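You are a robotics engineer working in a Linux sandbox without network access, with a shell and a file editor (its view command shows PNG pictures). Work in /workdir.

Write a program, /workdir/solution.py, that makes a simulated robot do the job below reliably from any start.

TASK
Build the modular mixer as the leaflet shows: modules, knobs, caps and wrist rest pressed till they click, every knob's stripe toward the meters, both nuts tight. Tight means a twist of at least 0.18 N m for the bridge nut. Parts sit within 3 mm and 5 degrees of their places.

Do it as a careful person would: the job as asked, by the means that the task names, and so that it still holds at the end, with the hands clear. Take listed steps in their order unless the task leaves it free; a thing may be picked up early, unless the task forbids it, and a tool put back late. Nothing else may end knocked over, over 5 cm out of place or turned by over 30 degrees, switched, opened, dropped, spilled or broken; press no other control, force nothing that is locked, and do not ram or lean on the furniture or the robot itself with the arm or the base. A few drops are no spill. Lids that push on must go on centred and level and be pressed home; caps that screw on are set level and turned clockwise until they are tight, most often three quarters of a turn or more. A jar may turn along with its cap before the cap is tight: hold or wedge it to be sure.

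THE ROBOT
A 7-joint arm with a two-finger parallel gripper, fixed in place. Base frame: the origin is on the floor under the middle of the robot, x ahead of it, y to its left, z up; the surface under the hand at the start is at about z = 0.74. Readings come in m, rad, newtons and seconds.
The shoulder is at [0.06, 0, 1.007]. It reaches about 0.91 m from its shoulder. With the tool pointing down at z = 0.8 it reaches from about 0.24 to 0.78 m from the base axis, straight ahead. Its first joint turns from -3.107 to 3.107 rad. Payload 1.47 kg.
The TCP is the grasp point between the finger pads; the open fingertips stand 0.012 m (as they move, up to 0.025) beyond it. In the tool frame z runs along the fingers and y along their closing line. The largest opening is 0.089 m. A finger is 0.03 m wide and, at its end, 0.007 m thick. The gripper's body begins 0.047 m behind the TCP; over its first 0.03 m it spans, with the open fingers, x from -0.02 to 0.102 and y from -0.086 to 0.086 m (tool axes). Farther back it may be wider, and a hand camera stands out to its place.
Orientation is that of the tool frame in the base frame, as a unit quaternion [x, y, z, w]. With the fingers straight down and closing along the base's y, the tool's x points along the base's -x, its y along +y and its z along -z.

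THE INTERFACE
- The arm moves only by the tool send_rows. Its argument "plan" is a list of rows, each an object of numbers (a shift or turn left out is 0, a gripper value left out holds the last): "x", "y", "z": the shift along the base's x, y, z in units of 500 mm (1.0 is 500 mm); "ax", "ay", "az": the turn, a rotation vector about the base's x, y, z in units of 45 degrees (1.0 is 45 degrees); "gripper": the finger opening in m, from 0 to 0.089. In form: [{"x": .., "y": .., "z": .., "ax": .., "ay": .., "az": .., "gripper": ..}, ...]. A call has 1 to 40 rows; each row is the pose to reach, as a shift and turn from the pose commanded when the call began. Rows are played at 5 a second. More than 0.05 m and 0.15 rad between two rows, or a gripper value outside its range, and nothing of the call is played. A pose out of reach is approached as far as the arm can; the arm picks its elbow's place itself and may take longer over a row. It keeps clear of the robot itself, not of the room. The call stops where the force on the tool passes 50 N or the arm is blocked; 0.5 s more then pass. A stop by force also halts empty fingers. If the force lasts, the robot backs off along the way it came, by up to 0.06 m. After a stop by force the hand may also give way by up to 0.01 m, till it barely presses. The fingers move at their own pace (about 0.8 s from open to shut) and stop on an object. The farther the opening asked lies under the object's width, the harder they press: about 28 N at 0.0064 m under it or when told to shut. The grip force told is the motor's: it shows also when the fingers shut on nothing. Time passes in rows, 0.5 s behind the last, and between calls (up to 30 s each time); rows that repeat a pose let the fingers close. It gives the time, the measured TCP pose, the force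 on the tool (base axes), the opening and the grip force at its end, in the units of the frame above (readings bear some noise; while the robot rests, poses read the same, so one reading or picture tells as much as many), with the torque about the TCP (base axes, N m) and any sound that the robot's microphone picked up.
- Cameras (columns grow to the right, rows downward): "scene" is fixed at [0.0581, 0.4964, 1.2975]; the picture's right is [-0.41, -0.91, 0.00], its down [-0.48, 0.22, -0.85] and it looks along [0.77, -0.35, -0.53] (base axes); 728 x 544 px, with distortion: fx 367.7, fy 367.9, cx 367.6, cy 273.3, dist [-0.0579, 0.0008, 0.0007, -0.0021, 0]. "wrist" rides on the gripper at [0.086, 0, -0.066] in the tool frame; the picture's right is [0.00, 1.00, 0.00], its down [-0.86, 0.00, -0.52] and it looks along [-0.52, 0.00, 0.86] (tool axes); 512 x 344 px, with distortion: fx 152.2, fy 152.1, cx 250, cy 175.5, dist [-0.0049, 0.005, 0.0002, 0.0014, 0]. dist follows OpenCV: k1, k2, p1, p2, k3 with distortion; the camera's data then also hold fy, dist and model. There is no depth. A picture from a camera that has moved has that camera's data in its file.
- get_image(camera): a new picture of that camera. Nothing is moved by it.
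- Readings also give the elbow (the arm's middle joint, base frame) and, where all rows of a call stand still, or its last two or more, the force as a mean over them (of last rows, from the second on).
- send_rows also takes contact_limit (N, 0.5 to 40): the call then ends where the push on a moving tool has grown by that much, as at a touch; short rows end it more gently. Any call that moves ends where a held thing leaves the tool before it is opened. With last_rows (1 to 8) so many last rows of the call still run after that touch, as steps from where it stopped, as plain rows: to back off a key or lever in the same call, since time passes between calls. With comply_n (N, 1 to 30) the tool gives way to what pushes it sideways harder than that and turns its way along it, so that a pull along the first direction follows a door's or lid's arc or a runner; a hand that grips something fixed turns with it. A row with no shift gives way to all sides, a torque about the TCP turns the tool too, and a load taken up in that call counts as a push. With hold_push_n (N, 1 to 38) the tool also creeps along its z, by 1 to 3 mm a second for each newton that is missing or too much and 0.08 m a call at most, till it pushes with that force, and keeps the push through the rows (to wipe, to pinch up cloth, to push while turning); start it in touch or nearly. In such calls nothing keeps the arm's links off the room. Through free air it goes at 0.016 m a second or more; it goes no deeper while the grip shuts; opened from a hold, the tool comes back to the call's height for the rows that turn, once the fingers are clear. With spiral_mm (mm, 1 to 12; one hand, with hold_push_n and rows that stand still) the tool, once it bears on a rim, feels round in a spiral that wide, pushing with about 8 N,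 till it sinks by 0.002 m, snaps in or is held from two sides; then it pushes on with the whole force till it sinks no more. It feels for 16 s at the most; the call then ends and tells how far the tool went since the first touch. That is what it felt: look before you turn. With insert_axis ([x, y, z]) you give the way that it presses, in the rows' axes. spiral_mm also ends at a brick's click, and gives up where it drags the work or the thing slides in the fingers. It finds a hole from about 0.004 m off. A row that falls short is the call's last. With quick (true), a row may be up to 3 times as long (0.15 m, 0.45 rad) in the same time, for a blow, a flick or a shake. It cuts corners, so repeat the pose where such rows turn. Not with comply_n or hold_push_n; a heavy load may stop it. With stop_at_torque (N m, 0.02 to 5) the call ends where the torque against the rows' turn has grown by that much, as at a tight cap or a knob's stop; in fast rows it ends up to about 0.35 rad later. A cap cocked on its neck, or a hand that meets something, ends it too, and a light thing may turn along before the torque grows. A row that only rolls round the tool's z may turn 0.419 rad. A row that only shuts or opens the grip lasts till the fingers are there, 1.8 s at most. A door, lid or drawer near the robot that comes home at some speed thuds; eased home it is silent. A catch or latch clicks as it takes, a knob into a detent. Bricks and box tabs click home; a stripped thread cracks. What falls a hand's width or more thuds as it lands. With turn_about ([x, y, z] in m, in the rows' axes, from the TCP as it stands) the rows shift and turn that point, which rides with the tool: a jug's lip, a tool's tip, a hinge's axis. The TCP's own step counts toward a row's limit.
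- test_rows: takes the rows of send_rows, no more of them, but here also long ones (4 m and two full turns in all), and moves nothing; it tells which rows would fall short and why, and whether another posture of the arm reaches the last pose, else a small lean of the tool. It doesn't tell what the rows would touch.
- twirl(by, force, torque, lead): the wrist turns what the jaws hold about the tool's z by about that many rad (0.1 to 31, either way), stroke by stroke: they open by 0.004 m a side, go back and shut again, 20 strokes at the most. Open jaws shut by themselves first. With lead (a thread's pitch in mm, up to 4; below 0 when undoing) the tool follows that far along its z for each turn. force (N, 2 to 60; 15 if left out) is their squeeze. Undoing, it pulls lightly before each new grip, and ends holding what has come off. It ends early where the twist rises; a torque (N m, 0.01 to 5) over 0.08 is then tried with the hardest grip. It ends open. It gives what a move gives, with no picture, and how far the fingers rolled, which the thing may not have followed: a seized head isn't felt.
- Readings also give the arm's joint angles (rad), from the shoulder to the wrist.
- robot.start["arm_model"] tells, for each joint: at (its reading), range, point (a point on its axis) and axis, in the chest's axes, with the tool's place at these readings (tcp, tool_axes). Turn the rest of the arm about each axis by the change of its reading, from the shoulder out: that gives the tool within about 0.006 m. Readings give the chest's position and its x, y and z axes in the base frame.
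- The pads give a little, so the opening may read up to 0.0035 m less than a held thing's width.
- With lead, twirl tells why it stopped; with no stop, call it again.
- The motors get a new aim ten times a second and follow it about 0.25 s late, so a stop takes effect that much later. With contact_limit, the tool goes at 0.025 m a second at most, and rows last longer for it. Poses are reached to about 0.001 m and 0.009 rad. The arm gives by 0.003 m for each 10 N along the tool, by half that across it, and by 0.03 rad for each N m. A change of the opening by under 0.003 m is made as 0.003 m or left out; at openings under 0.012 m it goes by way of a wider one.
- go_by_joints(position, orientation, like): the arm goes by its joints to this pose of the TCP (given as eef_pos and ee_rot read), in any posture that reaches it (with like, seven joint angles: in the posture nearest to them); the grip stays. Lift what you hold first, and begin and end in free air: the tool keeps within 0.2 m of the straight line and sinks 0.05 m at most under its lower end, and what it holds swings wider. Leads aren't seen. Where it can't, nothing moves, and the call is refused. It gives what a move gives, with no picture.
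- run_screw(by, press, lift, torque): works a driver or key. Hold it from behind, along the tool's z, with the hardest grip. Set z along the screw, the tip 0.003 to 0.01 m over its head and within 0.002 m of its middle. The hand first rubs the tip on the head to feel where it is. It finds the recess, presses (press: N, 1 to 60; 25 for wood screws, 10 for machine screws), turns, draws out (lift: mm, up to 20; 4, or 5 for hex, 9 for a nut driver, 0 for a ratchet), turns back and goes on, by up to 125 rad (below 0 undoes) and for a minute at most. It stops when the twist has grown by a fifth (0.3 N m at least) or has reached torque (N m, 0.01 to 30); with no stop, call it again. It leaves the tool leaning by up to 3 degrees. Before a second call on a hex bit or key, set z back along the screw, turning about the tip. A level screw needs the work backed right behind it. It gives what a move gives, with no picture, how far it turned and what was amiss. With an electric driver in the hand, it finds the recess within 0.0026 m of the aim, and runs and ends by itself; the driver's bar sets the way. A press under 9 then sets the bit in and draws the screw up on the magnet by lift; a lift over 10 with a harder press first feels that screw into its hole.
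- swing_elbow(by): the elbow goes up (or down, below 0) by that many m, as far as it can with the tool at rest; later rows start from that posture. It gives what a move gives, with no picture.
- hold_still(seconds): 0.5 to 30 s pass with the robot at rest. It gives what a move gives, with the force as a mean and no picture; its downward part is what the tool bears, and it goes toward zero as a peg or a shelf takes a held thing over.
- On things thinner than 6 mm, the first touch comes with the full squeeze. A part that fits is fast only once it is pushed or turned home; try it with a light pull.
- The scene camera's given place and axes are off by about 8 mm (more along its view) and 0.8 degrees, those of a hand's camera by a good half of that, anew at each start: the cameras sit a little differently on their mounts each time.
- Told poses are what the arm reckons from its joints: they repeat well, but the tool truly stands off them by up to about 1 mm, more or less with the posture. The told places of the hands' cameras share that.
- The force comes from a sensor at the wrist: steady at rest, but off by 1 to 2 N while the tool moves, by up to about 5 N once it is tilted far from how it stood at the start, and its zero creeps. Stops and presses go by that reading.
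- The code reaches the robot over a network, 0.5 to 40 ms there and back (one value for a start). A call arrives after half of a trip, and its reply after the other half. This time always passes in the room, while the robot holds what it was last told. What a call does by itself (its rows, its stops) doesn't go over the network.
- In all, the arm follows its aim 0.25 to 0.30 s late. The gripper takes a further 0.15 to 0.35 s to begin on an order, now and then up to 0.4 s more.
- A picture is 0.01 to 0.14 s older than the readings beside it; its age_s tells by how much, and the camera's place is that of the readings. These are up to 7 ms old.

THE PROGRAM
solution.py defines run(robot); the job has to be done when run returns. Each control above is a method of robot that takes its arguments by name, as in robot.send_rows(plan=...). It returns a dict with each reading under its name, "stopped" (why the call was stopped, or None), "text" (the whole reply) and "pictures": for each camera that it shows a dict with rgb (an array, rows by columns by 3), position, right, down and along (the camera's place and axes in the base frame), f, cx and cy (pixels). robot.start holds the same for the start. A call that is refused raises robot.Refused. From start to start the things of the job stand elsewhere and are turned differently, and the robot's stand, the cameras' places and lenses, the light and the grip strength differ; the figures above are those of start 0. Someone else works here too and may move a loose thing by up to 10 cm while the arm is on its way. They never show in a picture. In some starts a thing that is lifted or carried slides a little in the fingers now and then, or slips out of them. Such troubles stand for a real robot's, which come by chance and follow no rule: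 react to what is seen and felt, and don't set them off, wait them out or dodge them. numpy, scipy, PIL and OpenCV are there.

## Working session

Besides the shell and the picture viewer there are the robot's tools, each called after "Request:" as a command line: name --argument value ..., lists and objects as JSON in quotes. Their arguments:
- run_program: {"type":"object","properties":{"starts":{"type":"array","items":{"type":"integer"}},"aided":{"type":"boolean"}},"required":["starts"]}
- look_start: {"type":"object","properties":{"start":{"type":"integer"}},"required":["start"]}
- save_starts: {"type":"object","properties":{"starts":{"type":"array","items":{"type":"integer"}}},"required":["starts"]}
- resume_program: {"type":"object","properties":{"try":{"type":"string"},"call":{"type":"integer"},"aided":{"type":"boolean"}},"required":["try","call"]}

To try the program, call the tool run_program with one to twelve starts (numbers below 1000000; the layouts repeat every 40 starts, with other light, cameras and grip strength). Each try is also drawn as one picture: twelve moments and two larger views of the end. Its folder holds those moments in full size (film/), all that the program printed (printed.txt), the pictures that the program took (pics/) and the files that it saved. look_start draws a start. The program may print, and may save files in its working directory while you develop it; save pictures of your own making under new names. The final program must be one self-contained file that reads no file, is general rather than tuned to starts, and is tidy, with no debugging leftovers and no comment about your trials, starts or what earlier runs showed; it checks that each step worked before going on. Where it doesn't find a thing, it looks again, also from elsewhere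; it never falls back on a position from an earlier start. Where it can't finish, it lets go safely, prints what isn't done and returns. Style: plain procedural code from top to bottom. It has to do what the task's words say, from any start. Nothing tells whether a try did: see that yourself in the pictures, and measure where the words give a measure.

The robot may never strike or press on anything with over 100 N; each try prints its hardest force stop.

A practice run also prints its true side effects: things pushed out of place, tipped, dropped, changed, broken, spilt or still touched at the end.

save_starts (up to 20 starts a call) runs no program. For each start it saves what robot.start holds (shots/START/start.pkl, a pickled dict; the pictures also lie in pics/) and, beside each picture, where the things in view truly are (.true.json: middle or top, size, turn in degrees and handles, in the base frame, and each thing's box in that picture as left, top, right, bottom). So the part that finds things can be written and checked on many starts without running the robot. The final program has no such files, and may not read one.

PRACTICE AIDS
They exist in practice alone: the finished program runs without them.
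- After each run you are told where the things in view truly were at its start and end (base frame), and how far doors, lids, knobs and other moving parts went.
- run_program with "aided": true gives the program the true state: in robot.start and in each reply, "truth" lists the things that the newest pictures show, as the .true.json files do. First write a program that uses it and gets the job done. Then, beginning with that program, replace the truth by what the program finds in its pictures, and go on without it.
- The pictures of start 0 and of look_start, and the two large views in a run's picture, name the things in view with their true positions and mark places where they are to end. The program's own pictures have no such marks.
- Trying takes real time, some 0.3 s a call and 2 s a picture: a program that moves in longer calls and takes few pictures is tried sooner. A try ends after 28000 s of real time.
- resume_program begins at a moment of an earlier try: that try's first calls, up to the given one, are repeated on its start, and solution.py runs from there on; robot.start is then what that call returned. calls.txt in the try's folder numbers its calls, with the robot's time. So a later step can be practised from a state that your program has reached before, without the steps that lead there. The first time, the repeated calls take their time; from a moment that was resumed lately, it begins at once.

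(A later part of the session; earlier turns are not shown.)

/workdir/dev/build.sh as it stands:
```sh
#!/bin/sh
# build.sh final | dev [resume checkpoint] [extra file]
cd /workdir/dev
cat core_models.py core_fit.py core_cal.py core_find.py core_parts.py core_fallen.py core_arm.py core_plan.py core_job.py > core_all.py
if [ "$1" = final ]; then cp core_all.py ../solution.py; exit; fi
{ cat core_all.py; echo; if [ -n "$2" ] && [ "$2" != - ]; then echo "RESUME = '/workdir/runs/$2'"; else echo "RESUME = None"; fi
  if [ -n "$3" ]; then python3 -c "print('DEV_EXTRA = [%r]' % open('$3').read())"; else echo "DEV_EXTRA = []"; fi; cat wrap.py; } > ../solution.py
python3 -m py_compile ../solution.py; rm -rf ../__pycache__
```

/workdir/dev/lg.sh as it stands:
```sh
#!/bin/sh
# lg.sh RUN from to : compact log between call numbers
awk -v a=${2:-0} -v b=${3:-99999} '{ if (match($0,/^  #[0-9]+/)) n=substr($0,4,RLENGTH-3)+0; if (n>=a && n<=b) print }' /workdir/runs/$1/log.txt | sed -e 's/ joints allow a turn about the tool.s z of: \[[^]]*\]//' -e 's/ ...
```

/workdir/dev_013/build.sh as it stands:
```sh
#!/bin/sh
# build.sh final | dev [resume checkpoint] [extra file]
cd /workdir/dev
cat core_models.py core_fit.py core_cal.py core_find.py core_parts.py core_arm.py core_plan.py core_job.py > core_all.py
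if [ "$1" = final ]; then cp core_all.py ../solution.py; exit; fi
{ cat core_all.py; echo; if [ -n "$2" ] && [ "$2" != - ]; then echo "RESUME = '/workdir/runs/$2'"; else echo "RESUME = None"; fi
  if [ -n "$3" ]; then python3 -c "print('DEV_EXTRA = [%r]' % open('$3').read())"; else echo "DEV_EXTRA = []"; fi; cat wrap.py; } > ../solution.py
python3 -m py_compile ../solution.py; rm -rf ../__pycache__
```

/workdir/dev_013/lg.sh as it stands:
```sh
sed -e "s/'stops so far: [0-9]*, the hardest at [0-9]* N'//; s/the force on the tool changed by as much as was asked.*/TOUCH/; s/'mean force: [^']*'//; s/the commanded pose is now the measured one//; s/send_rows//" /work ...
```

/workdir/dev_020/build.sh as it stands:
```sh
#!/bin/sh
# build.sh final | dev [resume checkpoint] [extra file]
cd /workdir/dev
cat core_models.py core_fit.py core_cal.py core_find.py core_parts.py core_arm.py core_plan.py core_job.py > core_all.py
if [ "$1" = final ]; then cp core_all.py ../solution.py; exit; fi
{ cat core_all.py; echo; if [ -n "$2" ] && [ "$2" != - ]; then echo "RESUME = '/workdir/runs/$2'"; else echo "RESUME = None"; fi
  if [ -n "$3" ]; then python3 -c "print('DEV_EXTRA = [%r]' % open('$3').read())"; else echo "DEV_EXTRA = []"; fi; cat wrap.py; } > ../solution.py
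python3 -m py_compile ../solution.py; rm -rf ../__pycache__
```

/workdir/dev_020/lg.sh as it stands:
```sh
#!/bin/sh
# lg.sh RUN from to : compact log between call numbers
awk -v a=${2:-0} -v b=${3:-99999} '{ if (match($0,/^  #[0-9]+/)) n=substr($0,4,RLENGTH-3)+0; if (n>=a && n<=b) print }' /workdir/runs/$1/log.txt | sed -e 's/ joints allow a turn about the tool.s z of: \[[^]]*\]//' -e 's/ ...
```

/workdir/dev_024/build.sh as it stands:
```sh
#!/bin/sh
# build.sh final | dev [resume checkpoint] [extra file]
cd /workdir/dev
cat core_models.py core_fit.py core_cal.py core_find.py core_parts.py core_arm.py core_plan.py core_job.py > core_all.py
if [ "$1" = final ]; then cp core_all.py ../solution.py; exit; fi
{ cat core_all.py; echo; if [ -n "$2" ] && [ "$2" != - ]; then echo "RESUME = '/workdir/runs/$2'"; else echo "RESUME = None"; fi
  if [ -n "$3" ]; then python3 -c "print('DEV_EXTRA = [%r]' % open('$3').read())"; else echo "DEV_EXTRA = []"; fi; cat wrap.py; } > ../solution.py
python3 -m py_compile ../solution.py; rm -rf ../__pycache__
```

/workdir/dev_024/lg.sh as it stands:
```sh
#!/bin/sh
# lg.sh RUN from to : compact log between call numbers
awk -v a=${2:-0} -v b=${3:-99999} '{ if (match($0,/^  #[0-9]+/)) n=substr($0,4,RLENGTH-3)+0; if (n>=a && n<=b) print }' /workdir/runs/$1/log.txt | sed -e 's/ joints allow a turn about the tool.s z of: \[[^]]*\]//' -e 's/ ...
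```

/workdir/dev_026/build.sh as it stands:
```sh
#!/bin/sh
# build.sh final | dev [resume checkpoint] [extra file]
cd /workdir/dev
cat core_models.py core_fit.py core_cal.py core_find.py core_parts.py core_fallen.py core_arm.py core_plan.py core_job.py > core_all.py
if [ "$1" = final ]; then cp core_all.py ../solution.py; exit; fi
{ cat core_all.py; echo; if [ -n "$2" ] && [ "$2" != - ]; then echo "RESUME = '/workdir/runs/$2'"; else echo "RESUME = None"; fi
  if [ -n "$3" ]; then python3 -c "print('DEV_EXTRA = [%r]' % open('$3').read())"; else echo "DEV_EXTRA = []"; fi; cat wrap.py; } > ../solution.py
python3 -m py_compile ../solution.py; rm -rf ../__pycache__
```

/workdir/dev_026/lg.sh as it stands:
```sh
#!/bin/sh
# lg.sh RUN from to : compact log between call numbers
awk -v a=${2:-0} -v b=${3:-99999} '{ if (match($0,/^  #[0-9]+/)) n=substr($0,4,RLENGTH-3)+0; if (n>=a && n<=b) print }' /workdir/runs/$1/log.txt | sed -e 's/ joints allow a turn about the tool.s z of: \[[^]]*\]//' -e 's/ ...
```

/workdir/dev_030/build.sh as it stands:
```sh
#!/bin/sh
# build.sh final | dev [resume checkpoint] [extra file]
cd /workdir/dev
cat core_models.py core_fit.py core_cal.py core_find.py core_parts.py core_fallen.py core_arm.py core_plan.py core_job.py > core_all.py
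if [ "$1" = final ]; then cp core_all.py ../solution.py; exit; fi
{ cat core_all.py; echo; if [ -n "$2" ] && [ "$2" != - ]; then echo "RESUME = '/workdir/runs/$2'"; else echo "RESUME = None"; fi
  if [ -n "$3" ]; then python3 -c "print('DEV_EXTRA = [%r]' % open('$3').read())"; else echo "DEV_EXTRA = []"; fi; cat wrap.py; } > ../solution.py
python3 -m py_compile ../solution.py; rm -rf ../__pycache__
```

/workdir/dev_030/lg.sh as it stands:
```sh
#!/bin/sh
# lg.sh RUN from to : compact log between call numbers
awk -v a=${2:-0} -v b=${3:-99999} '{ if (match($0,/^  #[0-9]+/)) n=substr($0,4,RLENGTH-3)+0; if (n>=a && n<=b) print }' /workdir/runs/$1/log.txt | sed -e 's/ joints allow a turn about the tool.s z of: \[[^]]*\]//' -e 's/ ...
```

```bash
cd /workdir && paste <(sed -n 30,80p runs/031_start259/calls.txt) <(sed -n 30,80p runs/032_start259/calls.txt); dev/lg.sh 032_start259 30 75 170 | head -70; ls runs/031_start259/pics | grep png | sort -n | head -50 | tr '\n' ' '
```

```text
30 68.1 s get_image	30 68.4 s get_image
31 103.3 s send_rows	31 103.6 s send_rows
32 107.3 s go_by_joints	32 107.8 s go_by_joints
33 112.5 s send_rows	33 113.0 s send_rows
34 112.5 s get_image	34 113.1 s get_image
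35 118.5 s send_rows	35 119.1 s send_rows
36 118.6 s get_image	36 119.1 s get_image
37 119.8 s send_rows	37 120.3 s send_rows
38 121.2 s send_rows	38 121.7 s send_rows
39 122.8 s send_rows	39 123.3 s send_rows
40 124.6 s send_rows	40 125.1 s send_rows
41 129.7 s send_rows	41 130.3 s send_rows
42 129.8 s get_image	42 130.3 s get_image
43 130.9 s send_rows	43 131.4 s send_rows
44 131.9 s send_rows	44 132.4 s send_rows
45 132.9 s send_rows	45 133.4 s send_rows
46 133.9 s send_rows	46 134.4 s send_rows
47 136.6 s send_rows	47 136.6 s send_rows
48 138.3 s send_rows	48 138.4 s send_rows
49 140.1 s send_rows	49 140.2 s send_rows
50 142.6 s send_rows	50 142.0 s send_rows
51 144.0 s send_rows	51 144.4 s send_rows
52 148.3 s send_rows	52 145.8 s send_rows
53 148.3 s get_image	53 150.0 s send_rows
54 154.0 s send_rows	54 150.1 s get_image
55 154.0 s get_image	55 155.5 s send_rows
56 156.1 s send_rows	56 155.6 s get_image
57 157.1 s send_rows	57 157.3 s send_rows
58 158.0 s send_rows	58 158.3 s send_rows
59 160.2 s send_rows	59 159.3 s send_rows
60 161.8 s send_rows	60 160.3 s send_rows
61 171.5 s send_rows	61 162.5 s send_rows
62 172.5 s send_rows	62 164.1 s send_rows
63 175.2 s send_rows	63 173.9 s send_rows
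64 176.8 s send_rows	64 174.9 s send_rows
65 178.3 s send_rows	65 177.5 s send_rows
66 185.0 s send_rows	66 179.1 s send_rows
67 189.3 s go_by_joints	67 180.5 s send_rows
68 192.9 s send_rows	68 187.3 s send_rows
69 193.0 s get_image	69 191.1 s go_by_joints
70 199.8 s send_rows	70 194.7 s send_rows
71 199.8 s get_image	71 194.7 s get_image
72 201.7 s send_rows	72 201.5 s send_rows
73 202.7 s send_rows	73 201.6 s get_image
74 204.6 s send_rows	74 203.3 s send_rows
75 206.4 s send_rows	75 204.3 s send_rows
76 213.6 s send_rows	76 206.3 s send_rows
77 213.7 s get_image	77 208.2 s send_rows
78 214.8 s send_rows	78 215.3 s send_rows
79 215.8 s send_rows	79 215.3 s get_image
80 216.8 s send_rows	80 216.5 s send_rows
#31 23 t104 p[449.2 -28.3 1000.2] F[0.6 0.2 -0.9] Tz0.00 w88.8 g0
#32 go_by_joints t108 p[449.1 -28.1 1000.6] F[0.0 -0.1 -0.3] Tz0.01 w88.8 g0
#33 22 t113 p[562.9 243.7 867.8] F[0.0 0.0 0.0] Tz0.00 w88.8 g0
confirm @34 module2.None True 0.95 (603.5 263.3 739.8|-89.0 0.0 -0.0) moved 0.0 
inspect module2.master (603.5 263.3 739.8|-89.0 0.0 -0.0) 
PLAN module2.master cost 0.08 w8 tilt 0 spin -2.0 seat (66.0 -2.0 7.7|0.0 0.0 0.0) 0.3s
#35 21 t119 p[601.7 262.7 839.8] F[0.4 -0.4 -0.2] Tz0.00 w54.9 g0
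confirm @36 module2.master True 0.90 (603.0 263.3 739.8|-89.1 0.0 -0.0) moved 0.6 
#37 2 t120 p[601.7 262.6 839.9] F[0.3 -0.3 -0.4] Tz0.00 w20.0 g0
#38 4 t122 p[601.5 262.8 819.4] F[-0.1 0.3 0.1] Tz0.00 w20.0 g0
#39 5{cl6} t123 p[601.0 262.7 804.0] F[0.1 -0.1 0.0] Tz-0.01 w20.0 g0
#40 3 t125 p[601.0 262.7 804.1] F[0.1 0.0 -0.1] Tz-0.02 w8.1 g28
#41 22 t130 p[694.8 -4.2 859.8] F[-0.2 0.0 -2.6] Tz-0.01 w8.1 g27
frame @42 0.78 (0.7 -0.3 0.0|0.1 0.0 0.0) 
grip @42 module2.master 0.78 change (0.6 0.2 -0.4|0.1 0.3 0.1) 
#43 2 t131 p[695.3 -3.9 850.8] F[0.4 0.3 -2.5] Tz0.00 w8.1 g28
#44 2 t132 p[695.2 -3.8 850.9] F[0.3 -0.1 -2.3] Tz0.00 w8.1 g28
#45 2 t133 p[694.3 -4.0 851.3] F[0.2 -0.2 -2.7] Tz0.00 w8.1 g28
#46 2 t134 p[695.1 -3.9 851.1] F[0.0 0.0 -2.9] Tz0.00 w8.1 g28
lined True (0.2 0.1 39.7|0.1 0.0 0.2)
#47 23{cl3} t137 p[695.4 -4.6 839.5] F[0.4 0.2 -2.5] Tz-0.01 w8.1 g28 stopped in row 8: TOUCH
above 28.1
#48 6{hp8} t138 p[694.8 -4.4 830.2] F[-1.3 -2.1 3.1] Tz0.01 w8.1 g28
above 18.8
#49 6{hp16} t140 p[695.0 -4.4 818.6] F[-4.1 -2.2 7.9] Tz0.01 w8.1 g28
above 7.2
#50 6{hp25} t142 p[694.8 -4.1 811.2] F[-14.1 -2.1 23.1] Tz0.01 w8.1 g28 heard: snap
FEED module2.master True
#51 3 t144 p[694.8 -4.2 811.3] F[-0.1 0.2 -0.4] Tz0.00 w17.5 g0
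#52 4 t146 p[695.4 -4.2 835.2] F[-0.5 0.0 -0.4] Tz0.00 w17.5 g0
PRESS module2.master True : snap
ADVANCE module1.None tries 0 call 52
#53 16 t150 p[575.3 179.8 861.0] F[0.0 0.2 0.1] Tz0.00 w88.8 g0
confirm @54 module1.None True 0.89 (615.6 227.3 759.9|89.7 -87.5 0.0) moved 0.1 
inspect module1.None (615.6 227.3 759.9|89.7 -87.5 0.0) 
PLAN module1.None cost 1.21 w8 tilt 35 spin 1.6 land (448.0 416.0 739.8|-170.3 0.0 0.0) side [ 0.  0. -1.] 0.8s
#55 16 t156 p[619.1 162.0 811.7] F[0.2 0.2 -0.4] Tz0.00 w54.9 g0
confirm @56 module1.None True 0.90 (616.0 227.7 759.9|89.6 -87.5 0.0) moved 0.6 
#57 2 t157 p[618.8 162.7 811.6] F[-0.1 0.2 -0.3] Tz-0.02 w19.6 g0
#58 2 t158 p[618.9 162.7 809.2] F[0.0 0.1 -0.3] Tz-0.01 w19.6 g0
#59 2 t159 p[619.2 162.6 810.1] F[-0.2 0.1 -0.2] Tz-0.03 w19.6 g0
#60 2 t160 p[619.4 162.4 810.0] F[-0.3 0.0 -0.5] Tz-0.04 w19.6 g0
#61 8{cl6} t162 p[619.0 162.3 776.7] F[-0.2 0.3 -0.4] Tz-0.03 w19.6 g0
#62 3 t164 p[619.0 162.2 776.7] F[-0.1 0.1 -0.3] Tz-0.01 w8.1 g28
#63 40 t174 p[435.0 416.6 821.5] F[0.1 -0.1 -3.7] Tz0.03 w8.1 g28
#64 2 t175 p[434.8 416.5 821.7] F[0.2 -0.1 -3.7] Tz0.03 w8.1 g28
#65 12{cl3} t178 p[434.3 417.0 808.2] F[0.4 0.1 -0.5] Tz0.07 w8.1 g28 stopped in row 11: TOUCH
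#66 3 t179 p[434.3 416.9 808.2] F[0.2 0.1 -1.2] Tz0.01 w17.5 g0
#67 4 t180 p[434.1 416.2 848.5] F[0.1 -0.1 -1.3] Tz0.03 w17.5 g0
ADVANCE module1.None tries 1 call 67
#68 28 t187 p[324.8 312.0 1000.8] F[-0.1 -0.2 -0.5] Tz0.00 w88.8 g0
#69 go_by_joints t191 p[325.1 311.7 1000.5] F[0.0 -0.3 -0.5] Tz0.01 w88.8 g0
#70 14 t195 p[416.8 383.2 868.6] F[0.0 -0.4 0.0] Tz0.00 w88.8 g0
confirm @71 module1.None True 0.96 (452.1 417.1 739.8|-170.6 0.0 0.0) moved 0.1 
inspect module1.guitar (452.1 417.1 739.8|-170.6 0.0 0.0) 
PLAN module1.guitar cost 0.12 w8 tilt 0 spin 2.5 seat (-22.0 -2.0 7.7|0.0 0.0 0.0) 0.3s
#72 25 t202 p[451.8 419.3 839.9] F[0.1 -0.2 0.1] Tz0.00 w54.9 g0
confirm @73 module1.guitar True 0.89 (451.7 417.5 739.8|-170.6 0.0 -0.0) moved 0.5 
#74 2 t203 p[451.8 419.3 839.9] F[0.0 -0.3 -0.2] Tz0.00 w20.0 g0
#75 2 t204 p[451.8 419.8 833.7] F[0.1 0.1 0.2] Tz0.00 w20.0 g0
000_scene.png 000_wrist.png 004_wrist.png 006_wrist.png 009_wrist.png 011_wrist.png 014_wrist.png 016_wrist.png 019_wrist.png 021_wrist.png 025_wrist.png 027_wrist.png 030_wrist.png 032_wrist.png 035_wrist.png 037_wrist.png 043_wrist.png 046_wrist.png 053_wrist.png 066_wrist.png 068_wrist.png 085_wrist.png 088_wrist.png 095_wrist.png 107_wrist.png 109_wrist.png 122_wrist.png 124_wrist.png 127_wrist.png 129_wrist.png 132_wrist.png 134_wrist.png 136_wrist.png 138_wrist.png 141_wrist.png 143_wrist.png 145_wrist.png 156_wrist.png 158_wrist.png 165_wrist.png 177_wrist.png 180_wrist.png 193_wrist.png 195_wrist.png 202_wrist.png 215_wrist.png 217_wrist.png 223_wrist.png 235_wrist.png 237_wrist.png 
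```

```bash
cd /workdir && python3 - <<'E'
t0=0;line=''
for l in open('runs/031_start259/calls.txt'):
    p=l.split(); t=float(p[1]); d=t-t0; t0=t
    if p[3]=='get_image': print(line+' |img#'+p[0]); line=''
    else: line+=' %s%.1f'%({'send_rows':'','go_by_joints':'J','twirl':'T'}[p[3]],d)
print(line)
E
```

```text
 J3.9 2.4 |img#3
 3.4 |img#5
 4.0 |img#7
 3.5 |img#9
 3.3 |img#11
 3.5 |img#13
 3.9 |img#15
 3.4 |img#17
 8.8 1.4 |img#20
 3.4 |img#22
 10.5 |img#24
 4.1 |img#26
 4.1 |img#28
 4.1 |img#30
 35.2 J4.0 5.2 |img#34
 6.0 |img#36
 1.2 1.4 1.6 1.8 5.1 |img#42
 1.1 1.0 1.0 1.0 2.7 1.7 1.8 2.5 1.4 4.3 |img#53
 5.7 |img#55
 2.1 1.0 0.9 2.2 1.6 9.7 1.0 2.7 1.6 1.5 6.7 J4.3 3.6 |img#69
 6.8 |img#71
 1.9 1.0 1.9 1.8 7.2 |img#77
 1.1 1.0 1.0 1.0 2.7 1.8 1.8 2.4 1.4 5.3 |img#88
 4.4 |img#90
 1.2 1.1 1.0 2.2 2.1 4.4 2.8 1.6 2.2 3.9 |img#101
 4.3 |img#103
 5.2 |img#105
 5.3 |img#107
 17.7 |img#109
 5.3 |img#111
 5.2 |img#113
 3.0 |img#115
 5.2 |img#117
 5.2 |img#119
 5.7 |img#121
 1.8 1.0 2.0 1.8 3.1 2.9 1.6 1.4 3.5 |img#131
 3.4 |img#133
 1.7 1.0 2.0 1.6 7.6 |img#139
 1.2 1.0 2.5 1.8 1.8 2.5 1.3 3.7 J1.7 7.8 |img#150
 3.8 |img#152
 1.3 0.9 2.2 2.2 3.3 3.0 1.6 2.2 4.3 J4.1 3.7 |img#164
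 5.5 |img#166
 1.8 1.0 2.0 1.8 6.1 |img#172
 1.3 1.0 1.0 1.0 2.6 1.8 1.8 1.6 2.0 1.4 8.0 |img#184
 5.9 |img#186
 1.2 1.0 2.0 1.6 5.2 |img#192
 1.2 1.0 1.0 1.0 1.4 1.8 1.8 2.2 1.4 8.3 |img#203
 3.4 |img#205
 1.8 1.0 2.0 1.6 5.2 |img#211
 1.3 1.0 1.0 1.0 1.7 1.8 5.0 1.9 2.0 1.4 8.9 |img#223
 5.8 |img#225
 1.2 1.0 1.0 1.0 2.0 1.8 6.0 |img#233
 1.3 1.0 1.0 1.0 2.6 1.7 2.1 1.4 9.0 |img#243
 8.8 |img#245
 1.2 1.0 2.0 1.8 8.6 |img#251
 1.2 1.0 1.0 1.0 2.5 1.8 2.1 1.4 9.0 |img#261
 7.4 |img#263
 1.2 1.0 2.0 1.6 7.8 |img#269
 1.3 1.0 1.0 1.0 2.4 1.8 1.8 1.4 9.0 |img#279
 7.6 |img#281
 1.3 1.0 2.0 1.8 7.9 |img#287
 1.2 1.0 1.0 1.0 2.6 1.8 2.0 1.4 5.9 |img#297
 8.5 |img#299
 1.8 1.2 1.8 1.8 5.0 3.2 1.8 1.4 5.7 J1.7 3.9 |img#311
 4.5 |img#313
 1.7 1.0 2.0 1.8 4.8 |img#319
 1.3 1.0 1.0 1.0 2.1 1.8 2.4 1.4 6.6 |img#329
 9.6 |img#331
 1.8 5.4 1.8 1.6 4.9 3.1 1.6 1.4 2.9 |img#341
 6.5 |img#343
 1.2 1.0 2.0 1.8 8.8 1.2 |img#350
 1.3 1.0 1.0 1.0 2.4 1.9 2.2 1.4 8.0 |img#360
 6.6 |img#362
 7.2 |img#364
 6.7 |img#366
 7.2 |img#368
 6.7 |img#370
 7.3 |img#372
 6.7 |img#374
 6.3 J1.8 3.9 |img#378
 4.0 |img#380
 1.2 1.2 1.8 1.8 4.1 |img#386
 1.3 1.0 1.0 1.0 2.5 1.8 2.2 1.4 5.2 |img#396
 3.6 |img#398
 1.2 1.2 1.8 1.8 3.9 |img#404
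 1.2 1.0 1.0 1.0 2.5 1.8 2.0 1.4 6.0 |img#414
 5.1 |img#416
 5.3 |img#418
 5.3 |img#420
 6.9 |img#422
 1.3 1.2 1.7 1.8 5.2 |img#428
 1.3 1.0 1.0 1.0 2.6 1.8 1.9 1.4 6.1 |img#438
 3.7 |img#440
 1.9 1.2 1.8 1.8 3.9 2.9 1.6 1.4 2.5 |img#450
 5.4 |img#452
 1.8 1.2 1.8 1.8 5.0 |img#458
 1.3 1.0 1.0 1.0 2.5 1.8 2.0 1.4 4.3 |img#468
 4.8 |img#470
 1.8 1.0 2.0 1.6 6.0 |img#476
 1.3 1.0 5.6 1.6 1.4 1.0 1.6 2.9 1.8 1.0 6.0 |img#488
 5.3 |img#490
 5.3 |img#492
 5.0 |img#494
 1.9 1.2 1.8 1.8 7.3 |img#500
 1.3 1.0 1.0 1.0 1.6 1.8 2.0 1.4 1.0 1.8 2.1 1.8 1.0 8.3 |img#515
 3.6 |img#517
 1.8 1.2 1.8 1.8 7.3 |img#523
 1.3 1.0 1.0 1.0 1.6 1.8 1.8 T64.6 T62.0 T34.2 1.0 1.0 1.6 2.0 1.8 1.0 9.3 |img#541
 4.5 |img#543
 2.1 1.2 1.8 1.8 8.6 |img#549
 1.4 1.0 1.0 1.0 1.7 1.8 1.8 T65.6 T62.7 T34.2 1.1 1.0 1.6 2.0 1.8 1.1 4.6
```

```bash
cd /workdir && sed -n 1162,1362p final_031.py
```

```text
# ---------------------------------------------------------------- the arm

SHOULDER = np.array([0.06, 0.0, 1.007])
WIDE = 0.089


def wrist(position, axis):
    """The wrist's distance from the shoulder, and where the tool's x points when the last joint is at zero."""
    p = position - 0.247 * axis - SHOULDER
    out = p - axis * (p @ axis)
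    return np.hypot(np.linalg.norm(out) - 0.076, p @ axis), out / np.linalg.norm(out)


def spin_of(tool):
    out = wrist(tool[:3, 3], tool[:3, 2])[1]
    return np.arctan2(np.cross(tool[:3, 0], out) @ tool[:3, 2], out @ tool[:3, 0])


def tool_at(position, axis, spin):
    axis = axis / np.linalg.norm(axis)
    out = wrist(position, axis)[1]
    x = out * np.cos(spin) + np.cross(out, axis) * np.sin(spin)
    return pose(position, np.column_stack([x, np.cross(axis, x), axis]))


def reachable(tool, spare=0.0):
    stretch = wrist(tool[:3, 3], tool[:3, 2])[0]
    behind_tool = tool[:3, 3] - 0.2 * tool[:3, 2]
    return (0.16 < stretch < 0.644 - spare and abs(spin_of(tool)) < 2.9 - 12 * spare
            and min(np.hypot(*tool[:2, 3]), np.hypot(*behind_tool[:2])) > 0.23 + spare)


def take_reading(reply):
    state["reply"], state["width"] = reply, reply["width"]
    state["tool"] = pose(reply["eef_pos"] + state["bias"], Rotation.from_quat(reply["ee_rot"]).as_matrix())
    if "heard" in reply["text"]:
        state["heard"] += reply["text"].split("heard")[1].splitlines()[0]
    return reply


def play(poses, opening=None, **limits):
    """Send poses as rows; returns why the arm stopped early, or None."""
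    for first in range(0, len(poses), 40):
        rows, aim = [], state["aim"]
        for target in poses[first:first + 40]:
            values = np.r_[(target[:3, 3] - aim[:3, 3]) / 0.5, turn_between(aim, target) / (np.pi / 4)]
            rows.append(dict(zip(("x", "y", "z", "ax", "ay", "az"), values.tolist())))
            if opening is not None:
                rows[-1]["gripper"] = float(opening)
        reply = take_reading(state["robot"].send_rows(plan=rows, **limits))
        stopped = reply["stopped"] or ("out of reach" if "out of reach" in reply["text"] else None)
        astray = np.linalg.norm(state["tool"][:3, 3] - target[:3, 3]) > 0.002
        state["aim"] = state["tool"] if stopped or astray or "hold_push_n" in limits else target
        if stopped:
            return stopped
    return None


def straight(a, b, step=0.04, turn_step=0.13):
    shift, turn = b[:3, 3] - a[:3, 3], turn_between(a, b)
    count = int(max(np.linalg.norm(shift) / step, np.linalg.norm(turn) / turn_step)) + 1
    return [nudged(a, shift * s, turn * s) for s in np.arange(1, count + 1) / count]


def move(target, opening=None, step=0.04, **limits):
    return play(straight(state["aim"], target, step) + [target], opening, **limits)


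def set_grip(opening):
    return play([state["aim"]] * 3, opening)


def settle(target, within):
    """Reach a pose closely, by aiming off by what is left over."""
    stopped = move(target, step=0.01)
    for _ in range(3):
        shift, turn = target[:3, 3] - state["tool"][:3, 3], turn_between(state["tool"], target)
        if stopped or np.linalg.norm(shift[:2]) < within and np.linalg.norm(turn) < 8 * within:
            break
        stopped = move(nudged(state["aim"], shift * (0.8, 0.8, 0), turn))
    return stopped


def polar(tool):
    """A tool pose as azimuth, radius, height, its axis seen from that azimuth, and the last joint's angle."""
    azimuth = heading(tool[:3, 3])
    return np.r_[azimuth, np.hypot(*tool[:2, 3]), tool[2, 3], tool[:3, 2] @ flat(0, 0, azimuth)[:3, :3], spin_of(tool)]


def from_polar(v):
    turn = flat(0, 0, v[0])[:3, :3]
    return tool_at(turn @ (v[1], 0, v[2]), turn @ v[3:6], v[6])


def sweep(a, b):
    """Poses from one polar pose to another, on an arc round the base."""
    count = 1
    while True:
        poses = [from_polar(v) for v in np.linspace(a, b, count + 1)]
        worst = max(max(np.linalg.norm(p[:3, 3] - q[:3, 3]) / 0.022, np.linalg.norm(turn_between(p, q)) / 0.13)
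                    for p, q in zip(poses, poses[1:]))
        if worst < 1 and abs(a[6] - b[6]) < 2 * count:
            return poses
        count = max(count + 1, int(count * min(worst, 4)))


def look():
    """A picture from the hand's camera."""
    shot = make_shot(state["robot"].get_image(camera="wrist")["pictures"]["wrist"], state["width"])
    change = shot["tool"][:3, 3] - state["tool"][:3, 3]
    state["bias"], state["aim"], state["tool"] = state["bias"] + change, shifted(state["aim"], change), shot["tool"]
    return shot


def outward(azimuth, radius, height, tilt, spin=0.0):
    return from_polar(np.array([azimuth, radius, height, np.sin(tilt), 0, -np.cos(tilt), spin]))


def unwind(azimuth):
    """Go high over the table in the plain posture, with the elbow up and the last joint near its middle."""
    for height in (1.0, 0.98, 1.03):
        target = outward(azimuth, 0.45, height, 0.3)
        with suppress(state["robot"].Refused):
            take_reading(state["robot"].go_by_joints(
                position=(target[:3, 3] - state["bias"]).tolist(),
                orientation=Rotation.from_matrix(target[:3, :3]).as_quat().tolist(),
                like=[float(heading(target[:3, 3] - SHOULDER)), 0.0, 0.0, 2.0, 0.0, 1.0, 0.0]))
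            state["aim"] = state["tool"]
            return


# ---------------------------------------------------------------- room to move

GAP = 0.006
HAND_SKINS = {}


def hand_skin(opening):
    """Points on the fingers, the gripper's body, its camera and the wrist, in the tool frame."""
    key = int(round(opening / MM))
    if key not in HAND_SKINS:
        body = [(-0.025, 0.106, -0.05, 0.05, -0.1, -0.044), (-0.044, 0.044, -0.06, 0.06, -0.16, -0.06),
                (-0.055, 0.055, -0.055, 0.055, -0.31, -0.16)]
        HAND_SKINS[key] = np.vstack([skin(hand_boxes(key * MM)[1:], 0.005), skin(body, 0.011)])
    return HAND_SKINS[key]


def lift_for(tool, points, relief):
    """How far the hand, as these points, and the wrist's joint would have to rise to be above the relief."""
    joint = tool[:3, 3] - 0.247 * tool[:3, 2] - 0.076 * wrist(tool[:3, 3], tool[:3, 2])[1]
    return rise(np.vstack([apply(tool, points), joint + 0.055 * (np.array(circle(8) + [0 * UP]) - UP)]), relief).max()


def fits(tool, opening, relief):
    return reachable(tool, 0.009) and lift_for(tool, hand_skin(opening), relief) < -0.0015


def ground(spare=0.0, without=None):
    """The relief of the parts, widened by so much, and of the tall things; a frame that isn't found may be anywhere."""
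    least = 0.095 if things[0]["pose"] is None else 0.0
    return np.maximum(cv2.dilate(heights(without), disc(spare)), np.maximum(state["tall"], least))


def travel(target, opening=None):
    """Up, across and down onto the target. A held part is kept low, just clear of what it passes."""
    part, start = held(), state["aim"]
    points = hand_skin(state["width"] if opening is None else opening)
    if part:
        points = np.vstack([points, apply(part["grip"], MODELS[part["kind"]]["skin"])])
    relief, spare, step = (ground(0.01), 0.012, 0.02) if part else (ground(0.016), 0.025, 0.04)
    ways = []
    for radius in (1.0, 0.62, 0.5, 0.4):
        stops = [polar(t) for t in (start, start, target, target)]
        stops[1][1], stops[2][1] = min(stops[1][1], radius), min(stops[2][1], radius)
        way = [start] + [p for a, b in zip(stops, stops[1:]) if np.any(a != b) for p in sweep(a, b)[1:]]
        level = np.array([p[2, 3] for p in way])
        needed = level + spare + np.array([lift_for(p, points, relief) for p in way])
        needed = ndimage.maximum_filter1d(needed if part else np.maximum(needed, level), 5, mode="nearest")
        needed[[0, -1]] = np.maximum(needed, level)[[0, -1]]
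        apart = np.abs(np.subtract.outer(np.arange(len(way)), np.arange(len(way))))
        way = [shifted(p, UP * up) for p, up in zip(way, np.max(needed - 0.018 * apart, 1) - level)]
        ways.append((max(p[2, 3] for p in way) + 0.001 * len(way) + 0.1 * sum(not reachable(p) for p in way), way))
    way = min(ways, key=lambda w: w[0])[1]
    rows = straight(start, way[0], step) + way + way[-1:] + straight(way[-1], target, step)
    stopped = play(rows + [target], opening)
    if stopped:
        move(shifted(state["tool"], UP * 0.05), step=0.02)
    return stopped


def withdraw():
    """Take the open hand high over the table; returns its azimuth."""
    azimuth = heading(state["aim"][:3, 3])
    travel(outward(azimuth, 0.45, 1.0, 0.3), WIDE)
    return azimuth


def over(tool, opening, least):
    """The pose straight above this one from which the hand, opened so far, is clear of everything."""
    return shifted(tool, UP * max(least, lift_for(tool, hand_skin(opening), ground(0.004)) + 0.012))
```

```bash
cd /workdir && cat > solution.py <<'E'
def run(robot):
    print(robot.start["text"][:1500])
E
```

```text
(no output)
```

Request:
resume_program --try "031_start259" --call 180

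```text
start 259: the program ran to its end; ended at 448 s after 0 calls; force stops 1, the hardest at 50 N; side effects: mk line is still touched; picture: runs/033_start259/film.png
truly, at the start (base frame, m): mixer frame middle [0.628, -0.006, 0.783], turned 6.0 degrees; meter bridge middle [0.597, -0.264, 0.755], turned -93.0 degrees; microphone module middle [0.622, 0.341, 0.761], turned -89.0 degrees; guitar module middle [0.616, 0.199, 0.761], turned 90.0 degrees; line module middle [0.58, 0.526, 0.761], turned -60.0 degrees; master module middle [0.604, 0.263, 0.768], turned -89.0 degrees; push-on knob middle [0.674, -0.271, 0.749], turned -3.0 degrees; push-on knob middle [0.57, -0.411, 0.749], turned 164.0 degrees; push-on knob middle [0.504, -0.349, 0.749], turned 116.0 degrees; push-on knob middle [0.456, -0.107, 0.749], turned 30.0 degrees; push-on knob middle [0.417, -0.203, 0.749], turned -137.0 degrees; push-on knob middle [0.802, -0.157, 0.749], turned -34.0 degrees; push-on knob middle [0.816, -0.216, 0.749], turned 86.0 degrees; push-on knob middle [0.553, -0.509, 0.749], turned 137.0 degrees; fader cap middle [0.672, -0.38, 0.748], turned 74.0 degrees; fader cap middle [0.459, -0.26, 0.748], turned -23.0 degrees
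truly, at the end (base frame, m): mixer frame middle [0.628, -0.006, 0.783], turned 6.0 degrees; meter bridge middle [0.597, -0.264, 0.755], turned -93.0 degrees; microphone module middle [0.563, -0.015, 0.776], turned 6.0 degrees; guitar module middle [0.607, -0.01, 0.776], turned 6.0 degrees; line module middle [0.651, -0.006, 0.776], turned 6.0 degrees; master module middle [0.694, -0.001, 0.776], turned 6.0 degrees; push-on knob middle [0.674, -0.271, 0.749], turned -3.0 degrees; push-on knob middle [0.57, -0.411, 0.749], turned 164.0 degrees; push-on knob middle [0.504, -0.349, 0.749], turned 116.0 degrees; push-on knob middle [0.456, -0.107, 0.749], turned 30.0 degrees; push-on knob middle [0.417, -0.203, 0.749], turned -137.0 degrees; fader cap middle [0.459, -0.26, 0.748], turned -23.0 degrees; fader cap middle [0.415, 0.029, 0.748], turned 39.0 degrees; fader cap middle [0.49, -0.205, 0.748], turned 5.0 degrees; wrist rest middle [0.429, 0.187, 0.749], turned 76.0 degrees; bridge nut middle [0.399, -0.436, 0.748], turned -4.0 degrees
time_s: 447.7
eef_pos: [0.6518, -0.0088, 0.8099]
ee_rot: [0.999, 0.054, 0.0, 0.0]
wrist_force: [-3.0, -1.0, 0.2]
mean force: [-14.78, -1.35, 27.58]
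ft_torque: [0.0, 0.14, -0.02]
width: 0.0081
finger_force: 28.3
joint angles: [0.243, 0.611, -0.305, 1.691, 0.227, 0.876, -0.267]
elbow: [0.2669, 0.0352, 1.2181]
joints allow a turn about the tool's z of: [3.665, -3.491]
chest position: [-0.0001, 0.0001, 1.0069]
chest axes: [[1.0, 0.0, 0.0001], [0.0, 1.0, 0.0], [-0.0001, 0.0, 1.0]]
heard: snap
stops so far: 1, the hardest at 50 N
stopped in row 6: the force on the tool passed its limit at 50 N (the readings are from after the stop); the commanded pose is now the measured one
```

```bash
cd /workdir && cp final_031.py solution.py
```

```text
(no output)
```

```bash
cd /workdir && sh dev/build.sh dev
```

```text
(no output)
```

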